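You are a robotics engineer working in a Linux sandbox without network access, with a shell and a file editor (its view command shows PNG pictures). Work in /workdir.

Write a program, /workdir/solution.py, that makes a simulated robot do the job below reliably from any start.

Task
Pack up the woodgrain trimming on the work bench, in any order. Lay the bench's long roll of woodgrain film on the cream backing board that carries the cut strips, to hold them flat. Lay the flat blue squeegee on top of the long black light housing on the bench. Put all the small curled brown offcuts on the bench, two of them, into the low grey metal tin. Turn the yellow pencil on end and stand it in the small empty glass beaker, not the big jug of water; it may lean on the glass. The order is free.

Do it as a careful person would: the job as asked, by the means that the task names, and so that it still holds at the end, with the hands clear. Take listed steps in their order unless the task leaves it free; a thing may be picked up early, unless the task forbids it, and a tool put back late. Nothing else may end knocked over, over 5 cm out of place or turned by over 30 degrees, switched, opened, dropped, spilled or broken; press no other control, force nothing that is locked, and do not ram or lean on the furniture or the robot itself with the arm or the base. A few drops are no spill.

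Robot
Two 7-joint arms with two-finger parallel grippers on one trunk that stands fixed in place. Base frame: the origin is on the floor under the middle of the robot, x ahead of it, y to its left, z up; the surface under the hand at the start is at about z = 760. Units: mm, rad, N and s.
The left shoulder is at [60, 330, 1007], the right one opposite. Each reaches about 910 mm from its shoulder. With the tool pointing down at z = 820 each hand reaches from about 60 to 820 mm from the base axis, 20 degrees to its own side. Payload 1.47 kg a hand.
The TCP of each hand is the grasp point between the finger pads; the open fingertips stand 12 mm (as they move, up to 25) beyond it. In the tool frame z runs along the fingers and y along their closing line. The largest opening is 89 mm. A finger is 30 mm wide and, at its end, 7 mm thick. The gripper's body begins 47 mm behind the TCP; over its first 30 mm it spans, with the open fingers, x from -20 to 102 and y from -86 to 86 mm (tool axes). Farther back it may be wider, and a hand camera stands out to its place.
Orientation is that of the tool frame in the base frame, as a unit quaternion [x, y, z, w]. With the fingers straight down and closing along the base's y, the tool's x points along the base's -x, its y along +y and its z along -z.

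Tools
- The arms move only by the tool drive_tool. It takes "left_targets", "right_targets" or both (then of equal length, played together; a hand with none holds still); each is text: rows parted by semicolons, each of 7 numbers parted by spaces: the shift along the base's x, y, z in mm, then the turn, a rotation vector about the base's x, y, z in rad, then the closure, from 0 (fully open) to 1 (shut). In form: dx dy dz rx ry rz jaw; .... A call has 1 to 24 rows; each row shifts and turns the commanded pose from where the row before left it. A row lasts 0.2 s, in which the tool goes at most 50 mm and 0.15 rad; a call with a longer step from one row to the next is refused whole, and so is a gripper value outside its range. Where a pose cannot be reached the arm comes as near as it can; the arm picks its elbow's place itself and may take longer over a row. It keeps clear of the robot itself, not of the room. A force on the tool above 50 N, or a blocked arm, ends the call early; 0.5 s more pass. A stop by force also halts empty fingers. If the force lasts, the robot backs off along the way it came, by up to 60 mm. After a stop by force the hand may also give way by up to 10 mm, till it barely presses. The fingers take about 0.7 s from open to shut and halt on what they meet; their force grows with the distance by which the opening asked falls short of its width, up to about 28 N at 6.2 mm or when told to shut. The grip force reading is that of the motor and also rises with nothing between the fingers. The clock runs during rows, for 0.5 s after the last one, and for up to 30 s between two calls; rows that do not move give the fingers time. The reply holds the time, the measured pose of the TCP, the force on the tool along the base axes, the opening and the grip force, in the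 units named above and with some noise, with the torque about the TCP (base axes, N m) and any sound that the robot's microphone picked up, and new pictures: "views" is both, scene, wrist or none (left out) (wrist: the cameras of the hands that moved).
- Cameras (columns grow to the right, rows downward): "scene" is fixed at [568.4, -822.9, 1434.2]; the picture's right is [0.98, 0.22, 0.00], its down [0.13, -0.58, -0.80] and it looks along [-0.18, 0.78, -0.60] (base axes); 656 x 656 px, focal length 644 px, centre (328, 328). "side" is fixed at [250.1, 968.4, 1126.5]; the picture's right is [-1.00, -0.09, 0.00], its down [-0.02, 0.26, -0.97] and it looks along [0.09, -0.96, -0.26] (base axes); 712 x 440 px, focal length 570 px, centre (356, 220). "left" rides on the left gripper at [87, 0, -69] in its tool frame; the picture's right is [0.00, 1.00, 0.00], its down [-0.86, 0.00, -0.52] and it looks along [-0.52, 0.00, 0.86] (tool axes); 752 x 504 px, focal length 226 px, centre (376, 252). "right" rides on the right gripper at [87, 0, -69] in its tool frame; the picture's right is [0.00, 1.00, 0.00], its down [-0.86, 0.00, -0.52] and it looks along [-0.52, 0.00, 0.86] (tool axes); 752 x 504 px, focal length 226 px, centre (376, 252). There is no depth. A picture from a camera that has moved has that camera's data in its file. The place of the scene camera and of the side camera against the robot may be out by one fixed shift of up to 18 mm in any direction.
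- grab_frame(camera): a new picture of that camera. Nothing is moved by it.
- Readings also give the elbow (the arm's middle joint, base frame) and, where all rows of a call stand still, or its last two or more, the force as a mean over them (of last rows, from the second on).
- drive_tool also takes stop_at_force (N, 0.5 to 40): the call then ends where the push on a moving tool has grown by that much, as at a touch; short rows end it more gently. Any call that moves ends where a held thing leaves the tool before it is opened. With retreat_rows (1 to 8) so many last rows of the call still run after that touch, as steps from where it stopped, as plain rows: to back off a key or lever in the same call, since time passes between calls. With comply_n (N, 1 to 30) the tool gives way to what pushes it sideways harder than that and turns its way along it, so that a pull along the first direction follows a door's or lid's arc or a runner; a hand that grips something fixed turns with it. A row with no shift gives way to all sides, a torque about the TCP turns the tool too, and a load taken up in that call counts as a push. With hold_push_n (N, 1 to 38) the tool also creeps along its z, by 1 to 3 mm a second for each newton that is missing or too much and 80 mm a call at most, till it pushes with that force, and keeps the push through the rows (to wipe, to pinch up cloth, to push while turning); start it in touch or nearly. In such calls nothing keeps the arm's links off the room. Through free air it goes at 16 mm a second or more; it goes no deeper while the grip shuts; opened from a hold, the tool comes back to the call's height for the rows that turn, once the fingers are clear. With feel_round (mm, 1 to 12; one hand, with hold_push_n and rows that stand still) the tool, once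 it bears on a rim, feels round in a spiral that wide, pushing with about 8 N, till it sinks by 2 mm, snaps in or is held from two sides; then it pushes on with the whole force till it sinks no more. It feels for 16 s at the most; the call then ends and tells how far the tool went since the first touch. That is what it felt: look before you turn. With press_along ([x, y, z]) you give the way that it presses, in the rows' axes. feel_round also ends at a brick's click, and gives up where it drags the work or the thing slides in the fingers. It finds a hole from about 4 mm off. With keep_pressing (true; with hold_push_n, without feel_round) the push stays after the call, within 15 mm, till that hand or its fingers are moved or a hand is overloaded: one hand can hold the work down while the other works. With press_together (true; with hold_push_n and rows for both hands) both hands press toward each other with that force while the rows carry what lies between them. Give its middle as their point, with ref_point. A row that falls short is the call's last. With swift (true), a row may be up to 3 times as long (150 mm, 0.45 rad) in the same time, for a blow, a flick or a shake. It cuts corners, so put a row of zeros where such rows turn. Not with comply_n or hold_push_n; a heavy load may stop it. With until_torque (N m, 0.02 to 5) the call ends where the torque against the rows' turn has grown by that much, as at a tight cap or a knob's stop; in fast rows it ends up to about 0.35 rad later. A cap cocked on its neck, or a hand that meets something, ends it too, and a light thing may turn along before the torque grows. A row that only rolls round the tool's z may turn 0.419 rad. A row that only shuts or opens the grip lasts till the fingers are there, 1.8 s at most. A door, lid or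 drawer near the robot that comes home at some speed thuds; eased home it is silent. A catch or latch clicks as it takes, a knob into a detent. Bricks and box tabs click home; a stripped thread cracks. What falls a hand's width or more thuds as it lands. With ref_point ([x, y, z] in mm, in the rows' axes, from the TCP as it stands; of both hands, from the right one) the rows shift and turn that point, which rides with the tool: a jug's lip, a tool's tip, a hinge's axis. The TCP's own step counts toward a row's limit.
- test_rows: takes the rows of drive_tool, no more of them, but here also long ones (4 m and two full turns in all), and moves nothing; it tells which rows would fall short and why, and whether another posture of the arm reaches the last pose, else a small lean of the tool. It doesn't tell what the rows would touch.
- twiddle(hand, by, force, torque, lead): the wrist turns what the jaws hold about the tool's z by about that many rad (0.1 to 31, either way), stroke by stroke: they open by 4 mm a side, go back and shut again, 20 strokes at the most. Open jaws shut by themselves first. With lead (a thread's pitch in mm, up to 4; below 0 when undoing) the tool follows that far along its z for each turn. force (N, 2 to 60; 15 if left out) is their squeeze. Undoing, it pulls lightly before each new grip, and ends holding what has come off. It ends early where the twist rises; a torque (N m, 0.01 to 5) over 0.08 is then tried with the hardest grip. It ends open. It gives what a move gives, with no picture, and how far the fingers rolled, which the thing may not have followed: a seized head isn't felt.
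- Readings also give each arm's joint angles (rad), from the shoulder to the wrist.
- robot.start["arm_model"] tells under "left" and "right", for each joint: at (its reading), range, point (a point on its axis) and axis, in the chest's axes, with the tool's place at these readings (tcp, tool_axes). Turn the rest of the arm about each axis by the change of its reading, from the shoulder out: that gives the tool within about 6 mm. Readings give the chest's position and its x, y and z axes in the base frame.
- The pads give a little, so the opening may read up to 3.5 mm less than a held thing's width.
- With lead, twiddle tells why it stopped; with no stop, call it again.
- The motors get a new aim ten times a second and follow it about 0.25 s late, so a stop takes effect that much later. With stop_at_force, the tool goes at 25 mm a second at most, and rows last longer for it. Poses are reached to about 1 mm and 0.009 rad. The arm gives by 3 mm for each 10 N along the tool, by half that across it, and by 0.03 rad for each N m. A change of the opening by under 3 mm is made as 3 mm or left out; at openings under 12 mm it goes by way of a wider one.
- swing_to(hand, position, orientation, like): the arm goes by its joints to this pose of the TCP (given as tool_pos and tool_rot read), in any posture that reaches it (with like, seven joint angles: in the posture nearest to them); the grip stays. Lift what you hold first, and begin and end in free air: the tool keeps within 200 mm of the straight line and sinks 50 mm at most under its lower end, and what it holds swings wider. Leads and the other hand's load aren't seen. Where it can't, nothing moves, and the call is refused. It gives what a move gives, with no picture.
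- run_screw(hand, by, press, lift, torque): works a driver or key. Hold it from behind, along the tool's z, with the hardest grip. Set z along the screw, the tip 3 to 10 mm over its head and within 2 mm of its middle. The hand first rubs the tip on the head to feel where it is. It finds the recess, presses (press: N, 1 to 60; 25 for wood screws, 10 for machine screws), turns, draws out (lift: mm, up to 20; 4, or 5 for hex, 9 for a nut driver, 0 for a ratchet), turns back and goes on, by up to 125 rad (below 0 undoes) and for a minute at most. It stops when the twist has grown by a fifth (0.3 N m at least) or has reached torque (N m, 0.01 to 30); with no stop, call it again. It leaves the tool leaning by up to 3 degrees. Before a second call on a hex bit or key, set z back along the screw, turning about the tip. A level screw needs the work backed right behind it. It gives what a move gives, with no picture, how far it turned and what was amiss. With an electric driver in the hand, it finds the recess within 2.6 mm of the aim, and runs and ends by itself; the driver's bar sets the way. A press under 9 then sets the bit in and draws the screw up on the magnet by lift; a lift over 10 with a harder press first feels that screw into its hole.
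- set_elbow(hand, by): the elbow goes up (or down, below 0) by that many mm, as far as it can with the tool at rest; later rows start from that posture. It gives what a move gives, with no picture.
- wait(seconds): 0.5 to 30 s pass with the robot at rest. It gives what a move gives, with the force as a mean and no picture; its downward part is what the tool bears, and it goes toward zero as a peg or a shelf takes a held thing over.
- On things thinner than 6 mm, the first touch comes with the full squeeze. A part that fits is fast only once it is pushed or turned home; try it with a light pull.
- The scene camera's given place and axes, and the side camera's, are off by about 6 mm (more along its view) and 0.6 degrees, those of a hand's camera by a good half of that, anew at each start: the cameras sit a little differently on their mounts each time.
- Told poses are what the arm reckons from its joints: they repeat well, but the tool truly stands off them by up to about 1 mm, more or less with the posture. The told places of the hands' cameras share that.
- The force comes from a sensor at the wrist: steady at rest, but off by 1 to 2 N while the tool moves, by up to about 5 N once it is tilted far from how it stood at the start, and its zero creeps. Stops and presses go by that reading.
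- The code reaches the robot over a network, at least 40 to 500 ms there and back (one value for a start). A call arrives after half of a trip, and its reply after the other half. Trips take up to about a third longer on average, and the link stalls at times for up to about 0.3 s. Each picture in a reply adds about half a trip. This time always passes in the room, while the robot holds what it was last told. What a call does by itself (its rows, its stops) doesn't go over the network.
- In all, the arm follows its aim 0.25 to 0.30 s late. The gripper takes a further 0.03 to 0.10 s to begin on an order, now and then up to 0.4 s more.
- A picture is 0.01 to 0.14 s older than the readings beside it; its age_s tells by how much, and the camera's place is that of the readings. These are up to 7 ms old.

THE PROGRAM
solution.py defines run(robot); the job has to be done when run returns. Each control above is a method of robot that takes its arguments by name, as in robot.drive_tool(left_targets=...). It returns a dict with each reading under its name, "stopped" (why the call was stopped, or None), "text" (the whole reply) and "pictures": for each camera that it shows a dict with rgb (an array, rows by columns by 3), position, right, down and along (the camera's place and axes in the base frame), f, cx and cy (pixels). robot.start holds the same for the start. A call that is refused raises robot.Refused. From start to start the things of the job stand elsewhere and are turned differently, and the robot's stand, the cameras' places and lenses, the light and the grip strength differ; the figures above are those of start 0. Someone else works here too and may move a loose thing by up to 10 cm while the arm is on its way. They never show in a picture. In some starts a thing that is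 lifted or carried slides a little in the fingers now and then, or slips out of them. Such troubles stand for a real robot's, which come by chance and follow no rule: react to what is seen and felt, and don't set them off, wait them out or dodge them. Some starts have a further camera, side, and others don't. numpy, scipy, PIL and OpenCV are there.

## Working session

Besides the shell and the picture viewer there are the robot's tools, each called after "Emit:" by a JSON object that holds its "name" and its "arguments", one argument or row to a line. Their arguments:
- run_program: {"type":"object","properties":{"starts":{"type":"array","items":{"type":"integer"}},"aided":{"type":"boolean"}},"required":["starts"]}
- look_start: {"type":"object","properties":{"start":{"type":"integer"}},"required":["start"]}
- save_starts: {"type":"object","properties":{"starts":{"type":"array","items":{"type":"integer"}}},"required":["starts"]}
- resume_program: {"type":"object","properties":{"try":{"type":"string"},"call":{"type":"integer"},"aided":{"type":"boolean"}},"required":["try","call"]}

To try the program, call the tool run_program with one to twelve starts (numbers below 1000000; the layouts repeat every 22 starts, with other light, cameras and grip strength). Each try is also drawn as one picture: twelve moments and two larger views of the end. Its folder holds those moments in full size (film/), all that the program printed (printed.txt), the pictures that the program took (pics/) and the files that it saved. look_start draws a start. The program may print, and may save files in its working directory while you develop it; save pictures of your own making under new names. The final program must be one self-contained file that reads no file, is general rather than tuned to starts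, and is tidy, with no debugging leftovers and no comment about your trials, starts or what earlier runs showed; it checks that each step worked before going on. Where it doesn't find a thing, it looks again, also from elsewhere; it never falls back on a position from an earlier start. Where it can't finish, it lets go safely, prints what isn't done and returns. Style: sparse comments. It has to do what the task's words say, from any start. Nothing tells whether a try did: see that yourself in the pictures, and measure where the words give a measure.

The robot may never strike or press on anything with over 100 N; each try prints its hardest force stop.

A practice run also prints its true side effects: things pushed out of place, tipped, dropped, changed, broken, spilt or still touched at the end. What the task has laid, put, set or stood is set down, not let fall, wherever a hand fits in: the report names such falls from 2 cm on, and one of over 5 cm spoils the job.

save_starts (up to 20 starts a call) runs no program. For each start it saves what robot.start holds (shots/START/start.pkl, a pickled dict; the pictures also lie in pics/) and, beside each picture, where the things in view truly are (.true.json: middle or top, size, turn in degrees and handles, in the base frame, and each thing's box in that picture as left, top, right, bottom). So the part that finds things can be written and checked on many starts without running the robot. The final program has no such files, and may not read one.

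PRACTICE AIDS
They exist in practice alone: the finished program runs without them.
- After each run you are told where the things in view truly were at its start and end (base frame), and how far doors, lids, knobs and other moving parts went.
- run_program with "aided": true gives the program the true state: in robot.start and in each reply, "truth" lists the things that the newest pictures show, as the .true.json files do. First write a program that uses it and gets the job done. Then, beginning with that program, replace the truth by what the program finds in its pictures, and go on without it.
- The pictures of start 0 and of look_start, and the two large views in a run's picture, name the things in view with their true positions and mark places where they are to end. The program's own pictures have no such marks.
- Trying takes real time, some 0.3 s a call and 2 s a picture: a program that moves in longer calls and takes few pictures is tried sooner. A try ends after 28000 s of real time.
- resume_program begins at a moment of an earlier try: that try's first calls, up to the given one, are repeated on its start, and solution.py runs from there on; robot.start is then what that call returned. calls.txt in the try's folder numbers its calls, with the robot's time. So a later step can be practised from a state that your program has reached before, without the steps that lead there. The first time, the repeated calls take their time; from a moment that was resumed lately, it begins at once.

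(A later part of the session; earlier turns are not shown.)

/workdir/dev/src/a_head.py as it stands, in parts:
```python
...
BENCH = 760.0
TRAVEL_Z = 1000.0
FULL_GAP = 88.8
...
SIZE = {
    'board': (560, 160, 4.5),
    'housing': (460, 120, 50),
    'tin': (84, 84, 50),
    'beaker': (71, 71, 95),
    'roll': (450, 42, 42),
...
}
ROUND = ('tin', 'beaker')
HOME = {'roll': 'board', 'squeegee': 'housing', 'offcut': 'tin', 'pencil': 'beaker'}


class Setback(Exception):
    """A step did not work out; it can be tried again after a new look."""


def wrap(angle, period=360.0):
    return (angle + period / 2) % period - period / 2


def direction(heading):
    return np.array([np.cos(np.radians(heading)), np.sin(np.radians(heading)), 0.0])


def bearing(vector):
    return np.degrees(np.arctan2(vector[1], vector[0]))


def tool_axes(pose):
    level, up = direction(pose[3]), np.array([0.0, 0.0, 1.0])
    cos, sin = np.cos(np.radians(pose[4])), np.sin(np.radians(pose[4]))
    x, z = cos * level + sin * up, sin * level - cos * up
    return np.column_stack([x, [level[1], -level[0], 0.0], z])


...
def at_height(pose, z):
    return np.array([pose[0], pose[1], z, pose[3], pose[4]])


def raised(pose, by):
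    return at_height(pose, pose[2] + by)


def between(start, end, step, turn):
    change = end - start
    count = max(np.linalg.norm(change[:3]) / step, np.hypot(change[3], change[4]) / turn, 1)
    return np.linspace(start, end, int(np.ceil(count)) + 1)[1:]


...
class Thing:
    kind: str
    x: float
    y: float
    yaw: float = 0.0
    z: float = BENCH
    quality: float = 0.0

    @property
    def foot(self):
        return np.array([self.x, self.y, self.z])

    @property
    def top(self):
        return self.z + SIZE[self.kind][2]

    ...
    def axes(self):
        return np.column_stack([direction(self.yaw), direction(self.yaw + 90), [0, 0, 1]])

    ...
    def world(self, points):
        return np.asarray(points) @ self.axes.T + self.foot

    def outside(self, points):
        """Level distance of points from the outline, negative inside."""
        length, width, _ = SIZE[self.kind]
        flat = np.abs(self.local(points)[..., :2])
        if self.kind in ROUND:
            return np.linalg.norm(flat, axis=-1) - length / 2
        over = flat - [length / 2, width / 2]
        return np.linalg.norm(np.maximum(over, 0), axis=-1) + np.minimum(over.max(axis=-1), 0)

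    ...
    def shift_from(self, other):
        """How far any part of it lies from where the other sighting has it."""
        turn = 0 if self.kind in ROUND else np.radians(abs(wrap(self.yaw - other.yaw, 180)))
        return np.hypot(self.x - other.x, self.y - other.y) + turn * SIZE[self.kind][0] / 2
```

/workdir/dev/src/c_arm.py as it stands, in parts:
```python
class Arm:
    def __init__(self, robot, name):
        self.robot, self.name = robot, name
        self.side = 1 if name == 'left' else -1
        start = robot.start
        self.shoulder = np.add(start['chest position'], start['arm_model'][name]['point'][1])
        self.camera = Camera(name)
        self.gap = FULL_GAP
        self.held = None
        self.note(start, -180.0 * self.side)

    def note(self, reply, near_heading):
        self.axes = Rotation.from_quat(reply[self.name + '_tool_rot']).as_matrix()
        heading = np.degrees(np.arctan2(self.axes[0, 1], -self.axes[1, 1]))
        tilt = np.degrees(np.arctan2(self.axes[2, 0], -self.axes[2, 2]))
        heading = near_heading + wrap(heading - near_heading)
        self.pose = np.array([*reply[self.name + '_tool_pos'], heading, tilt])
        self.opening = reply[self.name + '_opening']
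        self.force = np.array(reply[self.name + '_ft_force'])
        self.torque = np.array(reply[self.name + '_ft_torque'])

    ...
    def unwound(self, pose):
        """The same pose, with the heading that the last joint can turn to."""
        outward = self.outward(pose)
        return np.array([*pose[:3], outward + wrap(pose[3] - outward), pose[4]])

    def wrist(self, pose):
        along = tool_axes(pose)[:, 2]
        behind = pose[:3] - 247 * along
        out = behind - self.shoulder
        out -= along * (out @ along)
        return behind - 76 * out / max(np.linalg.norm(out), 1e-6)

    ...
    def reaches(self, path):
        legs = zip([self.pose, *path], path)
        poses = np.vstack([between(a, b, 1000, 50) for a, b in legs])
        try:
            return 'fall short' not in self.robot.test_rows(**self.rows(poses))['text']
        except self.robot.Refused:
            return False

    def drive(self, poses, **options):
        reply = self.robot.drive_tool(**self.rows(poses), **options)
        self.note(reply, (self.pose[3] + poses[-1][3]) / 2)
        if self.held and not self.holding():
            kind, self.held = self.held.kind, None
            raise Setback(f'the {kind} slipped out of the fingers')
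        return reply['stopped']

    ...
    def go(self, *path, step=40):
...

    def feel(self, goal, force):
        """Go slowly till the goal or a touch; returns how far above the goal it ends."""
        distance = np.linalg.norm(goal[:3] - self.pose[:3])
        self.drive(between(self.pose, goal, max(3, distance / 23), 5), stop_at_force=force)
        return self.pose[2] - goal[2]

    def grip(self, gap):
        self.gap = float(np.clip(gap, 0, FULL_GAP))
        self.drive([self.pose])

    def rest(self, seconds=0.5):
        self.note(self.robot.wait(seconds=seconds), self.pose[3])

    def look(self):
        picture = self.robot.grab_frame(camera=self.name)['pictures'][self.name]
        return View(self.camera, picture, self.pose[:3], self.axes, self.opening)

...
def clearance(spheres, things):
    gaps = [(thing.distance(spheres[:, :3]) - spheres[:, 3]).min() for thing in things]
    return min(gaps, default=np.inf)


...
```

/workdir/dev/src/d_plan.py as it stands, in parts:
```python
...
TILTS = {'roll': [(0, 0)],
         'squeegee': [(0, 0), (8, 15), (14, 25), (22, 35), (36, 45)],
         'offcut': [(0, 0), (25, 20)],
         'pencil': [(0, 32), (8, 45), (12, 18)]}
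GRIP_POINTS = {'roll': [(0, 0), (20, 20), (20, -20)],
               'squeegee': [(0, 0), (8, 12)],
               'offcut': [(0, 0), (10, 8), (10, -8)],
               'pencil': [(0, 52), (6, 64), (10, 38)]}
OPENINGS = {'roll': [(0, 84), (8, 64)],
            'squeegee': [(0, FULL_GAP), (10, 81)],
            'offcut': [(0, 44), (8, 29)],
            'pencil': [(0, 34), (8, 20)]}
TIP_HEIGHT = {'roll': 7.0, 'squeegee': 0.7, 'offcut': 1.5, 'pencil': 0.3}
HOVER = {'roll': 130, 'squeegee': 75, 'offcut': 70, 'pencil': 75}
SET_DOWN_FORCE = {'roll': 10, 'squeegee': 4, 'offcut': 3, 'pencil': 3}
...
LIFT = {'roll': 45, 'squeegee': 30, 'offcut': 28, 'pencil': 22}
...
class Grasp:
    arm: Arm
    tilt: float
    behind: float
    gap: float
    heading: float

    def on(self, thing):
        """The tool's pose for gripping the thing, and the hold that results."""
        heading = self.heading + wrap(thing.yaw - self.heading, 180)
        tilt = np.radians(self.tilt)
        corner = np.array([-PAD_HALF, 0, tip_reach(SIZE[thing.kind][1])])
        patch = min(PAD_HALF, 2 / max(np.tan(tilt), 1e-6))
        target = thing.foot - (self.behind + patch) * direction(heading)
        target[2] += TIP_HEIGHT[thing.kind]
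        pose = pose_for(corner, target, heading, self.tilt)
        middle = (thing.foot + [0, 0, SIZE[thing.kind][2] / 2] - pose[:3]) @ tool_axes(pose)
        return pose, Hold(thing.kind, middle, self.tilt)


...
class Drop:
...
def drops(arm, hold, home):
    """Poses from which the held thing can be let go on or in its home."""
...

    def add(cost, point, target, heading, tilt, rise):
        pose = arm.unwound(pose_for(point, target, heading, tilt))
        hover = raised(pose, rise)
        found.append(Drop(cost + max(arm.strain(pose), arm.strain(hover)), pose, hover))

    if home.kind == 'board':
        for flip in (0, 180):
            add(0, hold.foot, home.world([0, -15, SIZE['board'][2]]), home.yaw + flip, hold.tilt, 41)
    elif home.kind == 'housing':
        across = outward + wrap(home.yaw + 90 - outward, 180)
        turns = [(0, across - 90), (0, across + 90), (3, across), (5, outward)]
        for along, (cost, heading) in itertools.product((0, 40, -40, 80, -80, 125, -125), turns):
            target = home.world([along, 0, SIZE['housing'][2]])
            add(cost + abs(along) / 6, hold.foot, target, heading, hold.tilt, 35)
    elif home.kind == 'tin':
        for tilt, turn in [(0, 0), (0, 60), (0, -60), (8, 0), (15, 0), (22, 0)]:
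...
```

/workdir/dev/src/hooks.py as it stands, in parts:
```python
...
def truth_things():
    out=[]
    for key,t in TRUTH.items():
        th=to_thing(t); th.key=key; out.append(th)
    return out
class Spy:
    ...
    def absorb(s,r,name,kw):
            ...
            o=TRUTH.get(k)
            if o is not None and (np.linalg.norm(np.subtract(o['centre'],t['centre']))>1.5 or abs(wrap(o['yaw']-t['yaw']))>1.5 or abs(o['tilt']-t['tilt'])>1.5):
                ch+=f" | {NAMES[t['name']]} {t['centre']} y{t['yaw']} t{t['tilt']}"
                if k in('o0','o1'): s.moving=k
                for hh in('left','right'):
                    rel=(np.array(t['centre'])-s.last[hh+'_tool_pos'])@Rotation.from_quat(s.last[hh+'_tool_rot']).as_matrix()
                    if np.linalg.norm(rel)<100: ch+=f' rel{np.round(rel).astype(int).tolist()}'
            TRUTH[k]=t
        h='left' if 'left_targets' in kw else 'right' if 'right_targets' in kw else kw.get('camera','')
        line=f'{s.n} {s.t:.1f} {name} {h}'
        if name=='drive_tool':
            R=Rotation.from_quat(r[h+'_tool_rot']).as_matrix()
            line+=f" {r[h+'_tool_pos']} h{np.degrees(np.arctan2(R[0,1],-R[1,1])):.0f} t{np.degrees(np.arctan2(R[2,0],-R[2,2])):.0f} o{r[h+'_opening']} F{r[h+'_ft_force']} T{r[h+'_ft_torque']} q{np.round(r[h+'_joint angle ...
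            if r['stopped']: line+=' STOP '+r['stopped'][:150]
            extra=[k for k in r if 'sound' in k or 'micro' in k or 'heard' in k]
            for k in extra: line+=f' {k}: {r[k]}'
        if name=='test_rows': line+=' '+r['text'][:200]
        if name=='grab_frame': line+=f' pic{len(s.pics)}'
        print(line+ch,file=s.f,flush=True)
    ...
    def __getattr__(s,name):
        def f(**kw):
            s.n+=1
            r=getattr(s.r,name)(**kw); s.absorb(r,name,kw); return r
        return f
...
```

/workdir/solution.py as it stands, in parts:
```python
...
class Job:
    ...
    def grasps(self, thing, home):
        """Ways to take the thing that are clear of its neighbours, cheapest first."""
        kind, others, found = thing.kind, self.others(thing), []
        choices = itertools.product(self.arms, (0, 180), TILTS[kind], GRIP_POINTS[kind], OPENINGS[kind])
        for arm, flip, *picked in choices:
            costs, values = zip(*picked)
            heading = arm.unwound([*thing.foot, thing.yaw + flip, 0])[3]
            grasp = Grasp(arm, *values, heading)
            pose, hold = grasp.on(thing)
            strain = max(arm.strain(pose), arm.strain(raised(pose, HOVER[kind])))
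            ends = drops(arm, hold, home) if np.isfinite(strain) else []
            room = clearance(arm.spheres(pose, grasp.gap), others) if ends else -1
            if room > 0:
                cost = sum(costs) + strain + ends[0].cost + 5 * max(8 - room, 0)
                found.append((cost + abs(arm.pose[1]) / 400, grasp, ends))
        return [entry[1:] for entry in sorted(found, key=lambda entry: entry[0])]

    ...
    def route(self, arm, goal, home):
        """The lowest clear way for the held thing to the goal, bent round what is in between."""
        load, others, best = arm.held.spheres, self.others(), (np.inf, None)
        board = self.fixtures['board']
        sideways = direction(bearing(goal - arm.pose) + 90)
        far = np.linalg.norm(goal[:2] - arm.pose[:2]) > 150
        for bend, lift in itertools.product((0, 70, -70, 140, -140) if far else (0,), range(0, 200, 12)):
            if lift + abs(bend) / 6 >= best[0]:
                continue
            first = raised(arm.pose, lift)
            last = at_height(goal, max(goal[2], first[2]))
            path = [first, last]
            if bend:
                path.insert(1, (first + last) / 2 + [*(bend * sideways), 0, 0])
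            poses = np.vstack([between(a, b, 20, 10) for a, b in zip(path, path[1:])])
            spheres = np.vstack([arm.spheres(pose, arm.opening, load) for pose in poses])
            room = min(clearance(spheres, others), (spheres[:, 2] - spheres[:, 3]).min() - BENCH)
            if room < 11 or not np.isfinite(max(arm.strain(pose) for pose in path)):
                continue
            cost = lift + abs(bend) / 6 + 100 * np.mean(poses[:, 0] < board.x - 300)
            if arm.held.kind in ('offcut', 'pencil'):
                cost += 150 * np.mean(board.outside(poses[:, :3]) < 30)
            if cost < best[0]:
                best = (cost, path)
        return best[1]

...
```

```bash
cd /workdir/dev/src && cp -r ../src ../src_v1 && python3 - <<'E'
import re
a=open('a_head.py').read()
a=a.replace("TRAVEL_Z = 1000.0","TRAVEL_Z = 1020.0")
a=a.replace("""ROUND = ('tin', 'beaker')
HOME = {'roll': 'board', 'squeegee': 'housing', 'offcut': 'tin', 'pencil': 'beaker'}
""","""# The roll's loose flap stands out beyond its cylinder.
BULK = {**SIZE, 'roll': (450, 62, 69)}
ROUND = ('tin', 'beaker')
HOME = {'squeegee': 'housing', 'roll': 'board', 'offcut': 'tin', 'pencil': 'beaker'}
COUNT = {'squeegee': 1, 'roll': 1, 'offcut': 2, 'pencil': 1}
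""")
a=a.replace('''it can be tried again after a new look."""
''','''it can be tried again after a new look."""


class Moved(Setback):
    """A thing was found again at another place, so the step needs a new plan."""
''')
a=a.replace("""    z: float = BENCH
    quality""","""    z: float = BENCH
    spin: float = 0.0
    quality""")
a=a.replace("return self.z + SIZE[self.kind][2]","return self.z + BULK[self.kind][2]")
a=a.replace("length, width, _ = SIZE[self.kind]","length, width, _ = BULK[self.kind]")
open('a_head.py','w').write(a)

c=open('c_arm.py').read()
c=c.replace("self.note(start, -180.0 * self.side)","self.note(start)")
c=c.replace("def note(self, reply, near_heading):","def note(self, reply):")
c=c.replace("""        heading = near_heading + wrap(heading - near_heading)
        self.pose = np.array([*reply[self.name + '_tool_pos'], heading, tilt])
""","""        place = reply[self.name + '_tool_pos']
        wound = self.outward(place) + self.side * np.degrees(reply[self.name + '_joint angles'][6])
        self.pose = np.array([*place, wound + wrap(heading - wound), tilt])
""")
c=c.replace("self.note(reply, (self.pose[3] + poses[-1][3]) / 2)","self.note(reply)")
c=c.replace("self.note(self.robot.wait(seconds=seconds), self.pose[3])","self.note(self.robot.wait(seconds=seconds))")
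c=c.replace("""        legs = zip([self.pose, *path], path)
        poses = np.vstack([between(a, b, 1000, 50) for a, b in legs])
        try:""","""        for step in range(60, 400, 20):
            poses = np.vstack([between(a, b, step, step / 5) for a, b in zip([self.pose, *path], path)])
            if len(poses) <= 24:
                break
        try:""")
c=c.replace("""    def feel(self""",'''    def swing(self, pose):
        """Go by the joints, into a posture with the elbow out that suits the whole bench."""
        outward = self.side * np.radians(self.outward(pose))
        out = np.interp(np.linalg.norm(pose[:2] - self.shoulder[:2]), [250, 650], [2.0, 0.7])
        twist = self.side * np.radians(pose[3]) - outward
        like = [-outward - out, 0.7, out * 0.8, 1.8, -0.5, 1.3, twist + 0.3]
        try:
            reply = self.robot.swing_to(
                hand=self.name, position=pose[:3].tolist(), like=np.clip(like, -3, 3).tolist(),
                orientation=Rotation.from_matrix(tool_axes(pose)).as_quat().tolist())
        except self.robot.Refused:
            return self.go(pose)
        self.note(reply)
        if reply['stopped']:
            raise Setback(f"the {self.name} arm was stopped ({reply['stopped']})")

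    def feel(self''')
open('c_arm.py','w').write(c)

d=open('d_plan.py').read()
d=d.replace("home.world([0, -15, SIZE['board'][2]])","home.world([0, 0, SIZE['board'][2]])")
d=d.replace("""    heading: float

    def on""","""    heading: float
    floor: float = 0.0

    def on""")
d=d.replace("target[2] += TIP_HEIGHT[thing.kind]","target[2] = max(target[2] + TIP_HEIGHT[thing.kind], self.floor)")
open('d_plan.py','w').write(d)
E
cat > e_job.py <<'E'


class Job:
    def __init__(self, robot):
        self.arms = [Arm(robot, 'left'), Arm(robot, 'right')]
        self.scene = Scene()

    # Moving about

    def rise(self, arm):
        if arm.pose[2] < TRAVEL_Z - 15:
            up = at_height(arm.pose, TRAVEL_Z)
            back = max(np.linalg.norm(arm.wrist(up) - arm.shoulder) - 590, 0)
            up[:3] -= back * direction(arm.outward(arm.pose))
            arm.go(up)
        if arm.gap < FULL_GAP:
            arm.grip(FULL_GAP)

    def fly(self, arm, pose):
        """Bring the empty hand to a pose high over the bench, with the other arm out of its way."""
        for other in self.arms:
            if other is not arm:
                self.park(other)
        self.rise(arm)
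        arm.swing(arm.unwound(pose))

    def park(self, arm):
        if arm.pose[1] * arm.side < 600 or arm.pose[2] < 1060:
            self.rise(arm)
            arm.swing(np.array([300, 650 * arm.side, 1080, 0, 0.0]))

    # Looking

    def survey(self):
        views = []
        for arm in sorted(self.arms, key=lambda arm: abs(arm.pose[1])):
            for x, y, heading in ((330, 220, -170), (600, 40, -90), (350, 300, 0)):
                self.fly(arm, np.array([x, 70 + y * arm.side, 1040, heading * arm.side, 0.0]))
                views.append(arm.look())
        self.scene.read(views)

    def follow(self, thing, arm):
        """Look at the thing once more and note its place; returns how far it has shifted."""
        return self.scene.follow(thing, arm.look())

    # Planning

    def grasps(self, thing, home):
        """Ways to take the thing that are clear of its neighbours, cheapest first."""
        board, kind, found = self.scene.homes['board'], thing.kind, []
        others = [other for other in self.scene.others(thing, board) if other.top > thing.z + 1]
        choices = itertools.product(self.arms, (0, 180), TILTS[kind], GRIP_POINTS[kind], OPENINGS[kind])
        for arm, flip, *picked in choices:
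            costs, values = zip(*picked)
            grasp = Grasp(arm, *values, arm.unwound([*thing.foot, thing.yaw + flip, 0])[3])
            pose, hold = grasp.on(thing)
            strain = max(arm.strain(pose), arm.strain(raised(pose, HOVER[kind])))
            if not np.isfinite(strain):
                continue
            if clearance(arm.spheres(pose, grasp.gap), [board]) < 0:
                grasp.floor, strain = board.top + 0.5, strain + 15
                pose, hold = grasp.on(thing)
            ends = drops(arm, hold, home)
            room = clearance(arm.spheres(pose, grasp.gap), others)
            if ends and room > 0:
                cost = sum(costs) + strain + 5 * max(8 - room, 0) + abs(arm.pose[1]) / 400
                cost += min(end.cost + abs(end.pose[3] - pose[3]) / 15 for end in ends)
                found.append((cost, grasp, ends))
        return [entry[1:] for entry in sorted(found, key=lambda entry: entry[0])]

    def choose(self, thing, home):
        """The best grasp whose whole way the arm can go; leaves that arm above the thing."""
        tried = set()
        for grasp, ends in self.grasps(thing, home):
            arm, (pose, _) = grasp.arm, grasp.on(thing)
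            if (arm, grasp.heading, grasp.tilt) in tried:
                continue
            tried.add((arm, grasp.heading, grasp.tilt))
            above = at_height(pose, TRAVEL_Z)
            above[:3] -= max(np.linalg.norm(arm.wrist(above) - arm.shoulder) - 590, 0) * direction(arm.outward(pose))
            if np.abs(above - arm.pose).max() > 3:
                self.fly(arm, above)
            there = [raised(pose, HOVER[thing.kind]), pose, raised(pose, 50)]
            if any(arm.reaches(there + [end.hover, end.pose]) for end in ends[:3]):
                return grasp
        return None

    def route(self, arm, goal):
        """The lowest clear way for the held thing to the goal, bent round what is in between."""
        load, others, best = arm.held.spheres, self.scene.others(), (np.inf, None)
        board = self.scene.homes['board']
        sideways = direction(bearing(goal - arm.pose) + 90)
        far = np.linalg.norm(goal[:2] - arm.pose[:2]) > 150
        for bend, lift in itertools.product((0, 70, -70, 140, -140) if far else (0,), range(0, 200, 12)):
            if lift + abs(bend) / 6 >= best[0]:
                continue
            first = raised(arm.pose, lift)
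            last = at_height(goal, max(goal[2], first[2]))
            path = [first, last]
            if bend:
                path.insert(1, (first + last) / 2 + [*(bend * sideways), 0, 0])
            poses = np.vstack([between(a, b, 20, 10) for a, b in zip(path, path[1:])])
            spheres = np.vstack([arm.spheres(pose, arm.opening, load) for pose in poses])
            room = min(clearance(spheres, others), (spheres[:, 2] - spheres[:, 3]).min() - BENCH)
            if room < 11 or not np.isfinite(max(arm.strain(pose) for pose in path)):
                continue
            cost = lift + abs(bend) / 6 + 100 * np.mean(poses[:, 0] < board.x - 300)
            if arm.held.kind in ('offcut', 'pencil'):
                cost += 150 * np.mean(board.outside(poses[:, :3]) < 30)
            if cost < best[0]:
                best = (cost, path[int(lift == 0):])
        return best[1]

    # Picking and placing

    def pick(self, thing, grasp):
        arm, kind = grasp.arm, thing.kind
        for height, gap, slack in ((None, FULL_GAP, 25), (HOVER[kind], FULL_GAP, 20),
                                   (SIZE[kind][2] + 14, grasp.gap, 10)):
            if height:
                arm.gap = gap
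                arm.go(raised(grasp.on(thing)[0], height), step=30)
            if self.follow(thing, arm) > slack:
                raise Moved(f'the {kind} has been moved')
        pose, hold = grasp.on(thing)
        arm.go(raised(pose, SIZE[kind][2] + 4), step=10)
        if arm.feel(pose, 4) > 4:
            raise Setback(f'the fingers met something above the {kind}')
        arm.grip(SIZE[kind][1] - 8)
        if abs(arm.opening - SIZE[kind][1]) > 4.5:
            raise Setback(f'the fingers closed to {arm.opening:.0f} mm on the {kind}')
        arm.held = hold
        self.scene.loose.remove(thing)
        arm.go(raised(arm.pose, LIFT[kind]), step=8)

    def carry(self, arm, home):
        """Bring the held thing to where the hand's camera sees its home."""
        ends = sorted(drops(arm, arm.held, home), key=lambda end: end.cost + abs(end.pose[3] - arm.pose[3]) / 15)
        for drop in ends[:8]:
            goal = drop.hover.copy()
            if home.kind == 'beaker':
                goal[:3] += 80 * direction(goal[3])
            elif home.kind == 'tin':
                goal[:3] += 75 * direction(bearing(arm.pose[:3] - goal[:3]))
            path = self.route(arm, goal)
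            if path and arm.reaches(path + [at_height(drop.pose, path[-1][2]), drop.pose]):
                arm.go(*path, step=25)
                return drop
        raise Setback(f'there is no way to the {home.kind}')

    def place(self, arm, home):
        kind = arm.held.kind
        for _ in range(5):
            drop, before = self.carry(arm, home), home.foot
            if self.follow(home, arm) > 15:
                continue
            pose = drop.pose + [*(home.foot - before), 0, 0]
            over = at_height(pose, arm.pose[2])
            arm.go(over, step=20)
            short = arm.feel(raised(pose, 0 if home.kind in ROUND else -4), SET_DOWN_FORCE[kind])
            print('short', kind, round(short, 1))
            if self.follow(home, arm) < 15:
                return self.release(arm)
            arm.go(over, step=10)
        raise Setback(f'the {kind} does not come to rest at the {home.kind}')

    def release(self, arm):
        kind, arm.held = arm.held.kind, None
        if kind == 'roll':
            for gap in (47, 51, 55):
                arm.grip(gap)
        arm.grip(SIZE[kind][1] + {'offcut': 7, 'pencil': 18}.get(kind, 50))
        arm.rest()
        if kind == 'pencil' and arm.pose[4] < 0:
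            away = arm.pose.copy()
            away[:3] -= 60 * arm.axes[:, 2]
            arm.go(away, raised(away, 60), step=15)
        else:
            arm.go(raised(arm.pose, HOVER[kind]), step=15)
        arm.grip(FULL_GAP)

    def withdraw(self, arm):
        """After a setback: put down what the hand still holds and take it up out of the way."""
        if arm.held:
            spot = self.scene.free_spots(arm.held.kind, arm.pose)[0]
            self.place(arm, spot)
        if arm.pose[2] < TRAVEL_Z - 15:
            arm.grip(max(arm.gap, arm.opening + 10))
            arm.go(raised(arm.pose, 40), step=15)
            self.rise(arm)

    def step(self):
        """Put one loose thing away, or nearer to its home; false if none can be taken."""
        loose = sorted(self.scene.loose, key=lambda thing: list(HOME).index(thing.kind))
        for thing in loose:
            home = self.scene.homes[HOME[thing.kind]]
            grasp = self.choose(thing, home)
            if grasp:
                self.pick(thing, grasp)
                self.place(grasp.arm, home)
                self.scene.check(thing.kind, grasp.arm.look())
                return True
            print('NO PLAN', thing)
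        return False

    def work(self):
        surveyed = False
        for _ in range(30):
            try:
                for arm in self.arms:
                    self.withdraw(arm) if arm.held or self.scene.stale else None
                if self.scene.stale:
                    self.survey()
                    surveyed = True
                if self.step():
                    surveyed = False
                elif surveyed:
                    return
                else:
                    self.scene.stale = True
            except Moved as reason:
                print(reason)
                surveyed = False
                for arm in self.arms:
                    self.withdraw(arm)
            except Setback as reason:
                print(reason)
                self.scene.stale = True
E
cat > aided.py <<'E'

class Camera:
    def __init__(s,name): s.name=name
class View:
    def __init__(s,camera,picture,tcp,axes,opening): pass
class Scene:
    def __init__(s): s.stale=True; s.homes={}; s.loose=[]; s.placed=[]
    def others(s,*out):
        return [t for t in [*s.homes.values(),*s.loose,*s.placed] if all(t is not o for o in out)]
    def read(s,views):
        T=truth_things(); s.stale=False
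        s.homes={t.kind:t for t in T if t.kind in HOME.values()}
        s.loose=[];s.placed=[]
        for t in T:
            if t.kind in HOME:
                h=s.homes[HOME[t.kind]]
                ok=h.outside(t.foot)<(-25 if t.kind=='roll' else 10 if t.kind=='pencil' else 0) and t.z>700
                if t.z>700: (s.placed if ok else s.loose).append(t)
    def follow(s,thing,view):
        if thing.kind=='spot': return 0
        t=min([t for t in truth_things() if t.kind==thing.kind],key=lambda t:t.shift_from(thing))
        d=t.shift_from(thing); thing.x,thing.y,thing.yaw=t.x,t.y,t.yaw
        return d
    def check(s,kind,view):
        keep=s.homes; s.read([])
    def free_spots(s,kind,near):
        raise RuntimeError('free spot needed')
def run(robot):
    job=Job(robot)
    job.work()
    for arm in job.arms: job.park(arm)
E
python3 - <<'E'
h=open('/workdir/dev/src/hooks.py').read()
h=h.replace("else kw.get('camera','')","else kw.get('camera',kw.get('hand',''))")
h=h.replace("if name=='drive_tool':","if name in('drive_tool','swing_to'):")
h=h.replace("""            r=getattr(s.r,name)(**kw); s.absorb(r,name,kw); return r""","""            try: r=getattr(s.r,name)(**kw)
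            except s.Refused as e:
                print(f'{s.n} REFUSED {name} {str(e)[:200]}',file=s.f,flush=True); raise
            s.absorb(r,name,kw); return r""")
open('/workdir/dev/src/hooks.py','w').write(h)
E
cat a_head.py c_arm.py d_plan.py e_job.py aided.py hooks.py > ../../solution.py; python3 -c "import ast;ast.parse(open('/workdir/solution.py').read())"
```

```text
(no output)
```

Emit:
{"name": "run_program", "arguments": {
  "starts": [2,17],
  "aided": true
}}

```text
start 2: the program ran to its end; ended at 221 s after 150 calls; force stops 0; side effects: none; picture: runs/008_start2/film.png
truly, at the start (base frame, mm): roll of teak film middle [414.0, 120.0, 794.0], turned -90.0 degrees; waxed backing board middle [550.0, 70.0, 762.0], turned -90.0 degrees; felt-edged squeegee middle [412.0, 527.0, 768.0], turned -10.0 degrees; bare light housing middle [819.0, 29.0, 785.0], turned 71.0 degrees; curled offcut middle [370.0, 383.0, 768.0], turned 21.0 degrees; scrap tin middle [389.0, -364.0, 785.0], turned -56.0 degrees; curled offcut middle [283.0, 262.0, 768.0], turned -56.0 degrees; pencil middle [325.0, -43.0, 764.0], turned 56.0 degrees; lab beaker middle [242.0, -252.0, 807.0], turned 28.0 degrees; short woodgrain strip middle [518.0, -67.0, 764.0], turned -90.0 degrees; narrow woodgrain strip middle [487.0, 70.0, 764.0], turned -90.0 degrees; long woodgrain strip middle [552.0, 70.0, 764.0], turned -90.0 degrees; wide woodgrain strip middle [598.0, 70.0, 764.0], turned -90.0 degrees; short woodgrain strip middle [518.0, 207.0, 764.0], turned -90.0 degrees
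truly, at the end (base frame, mm): roll of teak film middle [547.0, 69.0, 800.0], turned -90.0 degrees; waxed backing board middle [550.0, 70.0, 762.0], turned -90.0 degrees; felt-edged squeegee middle [822.0, 30.0, 817.0], turned -18.0 degrees; bare light housing middle [819.0, 29.0, 785.0], turned 71.0 degrees; curled offcut middle [391.0, -375.0, 772.0], turned 25.0 degrees; scrap tin middle [389.0, -364.0, 785.0], turned -56.0 degrees; curled offcut middle [411.0, -361.0, 780.0], turned -75.0 degrees; pencil middle [227.0, -259.0, 837.0], turned 35.0 degrees; lab beaker middle [242.0, -252.0, 807.0], turned 29.0 degrees; measuring jug middle [550.0, -525.0, 832.0], turned -90.0 degrees; kitchen scale tare button middle [504.0, -825.0, 779.0], slid to -0.0 (shut 0.0, open 2.0); kitchen scale middle [590.0, -770.0, 769.0], turned -90.0 degrees
truly, parts that move: glass cleaner trigger turns from 0 (shut) to 20 (open) degrees: -0 at the start, -0 to -0 on the way, -0 at the end; kitchen scale tare button slides from 0 (shut) to 2 (open) mm: -0 at the start, -0 to -0 on the way, -0 at the end
short squeegee 4.2
short roll 4.1
short offcut 0.4
short offcut 16.7
short pencil 0.6

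start 17: the program ran to its end; ended at 217 s after 152 calls; force stops 0; side effects: none; picture: runs/008_start17/film.png
truly, at the start (base frame, mm): roll of teak film middle [459.0, 79.0, 794.0], turned -85.0 degrees; waxed backing board middle [600.0, 70.0, 762.0], turned -90.0 degrees; felt-edged squeegee middle [338.0, 518.0, 768.0], turned -84.0 degrees; bare light housing middle [856.0, 32.0, 785.0], turned 96.0 degrees; curled offcut middle [286.0, 349.0, 768.0], turned 7.0 degrees; scrap tin middle [442.0, -219.0, 785.0], turned 18.0 degrees; curled offcut middle [373.0, 123.0, 768.0], turned -45.0 degrees; pencil middle [298.0, -43.0, 764.0], turned -51.0 degrees; lab beaker middle [311.0, -217.0, 807.0], turned -16.0 degrees; short woodgrain strip middle [568.0, -67.0, 764.0], turned -90.0 degrees; narrow woodgrain strip middle [537.0, 70.0, 764.0], turned -90.0 degrees; short woodgrain strip middle [568.0, 207.0, 764.0], turned -90.0 degrees; yellow duster middle [625.0, 476.0, 761.0], its own corners [[519.0, 576.0, 761.0], [521.0, 382.0, 762.0], [718.0, 383.0, 764.0], [717.0, 577.0, 762.0]], 100% lying open; long woodgrain strip middle [602.0, 70.0, 764.0], turned -90.0 degrees
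truly, at the end (base frame, mm): roll of teak film middle [598.0, 72.0, 800.0], turned -90.0 degrees; waxed backing board middle [600.0, 70.0, 762.0], turned -90.0 degrees; felt-edged squeegee middle [851.0, 72.0, 817.0], turned 159.0 degrees; bare light housing middle [856.0, 32.0, 785.0], turned 96.0 degrees; curled offcut middle [441.0, -227.0, 772.0], turned -13.0 degrees; scrap tin middle [442.0, -219.0, 785.0], turned 18.0 degrees; curled offcut middle [456.0, -204.0, 772.0], turned -138.0 degrees; pencil middle [309.0, -234.0, 838.0], turned -106.0 degrees; lab beaker middle [311.0, -216.0, 807.0], turned -16.0 degrees; measuring jug middle [600.0, -525.0, 832.0], turned -90.0 degrees
truly, parts that move: middle bench drawer slides from 0 (shut) to 320 (open) mm: 0 at the start, 0 to 0 on the way, 0 at the end; left bench drawer slides from 0 (shut) to 320 (open) mm: 0 at the start, 0 to 0 on the way, 0 at the end
short squeegee 3.4
short roll 4.2
short offcut 7.0
short offcut 17.7
short pencil -0.0
```

```bash
cd /workdir/runs && grep -E "swing_to|REFUSED|test_rows.*short" 008_start2/trace.txt | sed -E -e 's/ F\[[^]]*\] T\[[^]]*\]//' -e 's/ \|.*//' | cut -c1-130 | head -16
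cat > /workdir/dev/events.py <<'E'
import sys,re,glob
for d in sorted(sum((glob.glob('/workdir/runs/'+a) for a in sys.argv[1:]),[]),key=lambda s:(s.split('_')[0],int(s.split('start')[1]))):
    L=open(d+'/trace.txt').read().split('\n'); out=[]
    for i,l in enumerate(L):
        if l.startswith('#') and 'short' not in l:
            prev=next(x for x in L[i::-1] if re.match(r'\d+ [\d.]+ (drive|swing)',x))
            m=re.match(r'(\d+) ([\d.]+) \w+ (\w+) (\[[^]]*\])',prev)
            out.append(f'   call {m[1]} {m[3]} {m[4]} {l[:110]}')
        if 'REFUSED' in l: out.append('   '+l[:160])
    print(d.split('/')[-1],len(L)); print('\n'.join(out)) if out else None
E
```

```text
1 4.8 swing_to left [299.7, 649.9, 1079.7] h0 t0 o88.8 q[-2.5, 0.9, 2.1, 1.9, -0.7, 1.7, -0.3]
2 8.1 swing_to right [330.4, -150.3, 1040.7] h170 t-0 o88.8 q[-1.1, 1.1, 2.3, 2.2, -0.8, 1.8, -1.6]
4 11.6 swing_to right [600.3, 30.3, 1040.2] h90 t-0 o88.8 q[0.6, 0.7, 0.0, 0.8, -0.0, 1.6, -1.0]
6 15.2 swing_to right [350.2, -229.8, 1040.0] h-0 t-0 o88.8 q[-1.4, 1.2, 2.3, 2.3, -0.7, 1.8, 1.2]
8 18.5 swing_to right [300.4, -649.0, 1079.4] h0 t-0 o88.8 q[-2.5, 0.9, 2.1, 1.9, -0.7, 1.7, -0.3]
9 21.2 swing_to left [329.8, 289.7, 1039.6] h-170 t0 o88.8 q[-1.6, 1.2, 2.4, 2.4, -0.7, 1.8, -2.0]
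11 24.2 swing_to left [600.2, 109.4, 1040.9] h-90 t0 o88.8 q[-0.1, 0.5, 0.7, 1.3, -0.3, 1.5, -1.0]
13 27.4 swing_to left [350.1, 370.2, 1040.5] h0 t0 o88.8 q[-1.6, 1.4, 2.4, 2.3, -0.9, 2.0, 0.9]
15 29.8 swing_to left [410.3, 527.5, 1019.8] h-10 t35 o88.8 q[-2.7, 1.1, 2.2, 2.5, -0.7, 0.9, -0.3]
39 60.0 swing_to left [409.4, 120.3, 1020.0] h-90 t0 o88.8 q[-1.1, 0.8, 2.0, 2.1, -0.7, 1.5, -0.4]
65 91.5 swing_to left [370.0, 382.9, 1019.7] h-69 t0 o88.8 q[-2.0, 1.1, 2.3, 2.3, -0.7, 1.6, -0.6]
89 124.2 swing_to left [299.3, 649.9, 1079.7] h0 t0 o88.8 q[-2.5, 0.9, 2.1, 1.9, -0.7, 1.8, -0.2]
90 129.6 swing_to right [274.4, 238.8, 1019.3] h34 t0 o88.8 q[0.9, 0.5, 0.4, 1.2, -0.2, 1.4, 0.7]
113 161.5 swing_to right [300.2, -650.5, 1080.3] h0 t0 o88.8 q[-2.5, 0.9, 2.1, 1.9, -0.7, 1.7, -0.3]
114 165.6 swing_to left [293.9, -89.1, 1019.7] h56 t32 o88.8 q[0.4, 0.6, 1.2, 1.5, -0.8, 1.9, 2.6]
137 197.1 swing_to left [329.9, 290.6, 1039.8] h-170 t-0 o88.8 q[-1.4, 1.4, 2.4, 2.3, -0.8, 2.0, -1.8]
```

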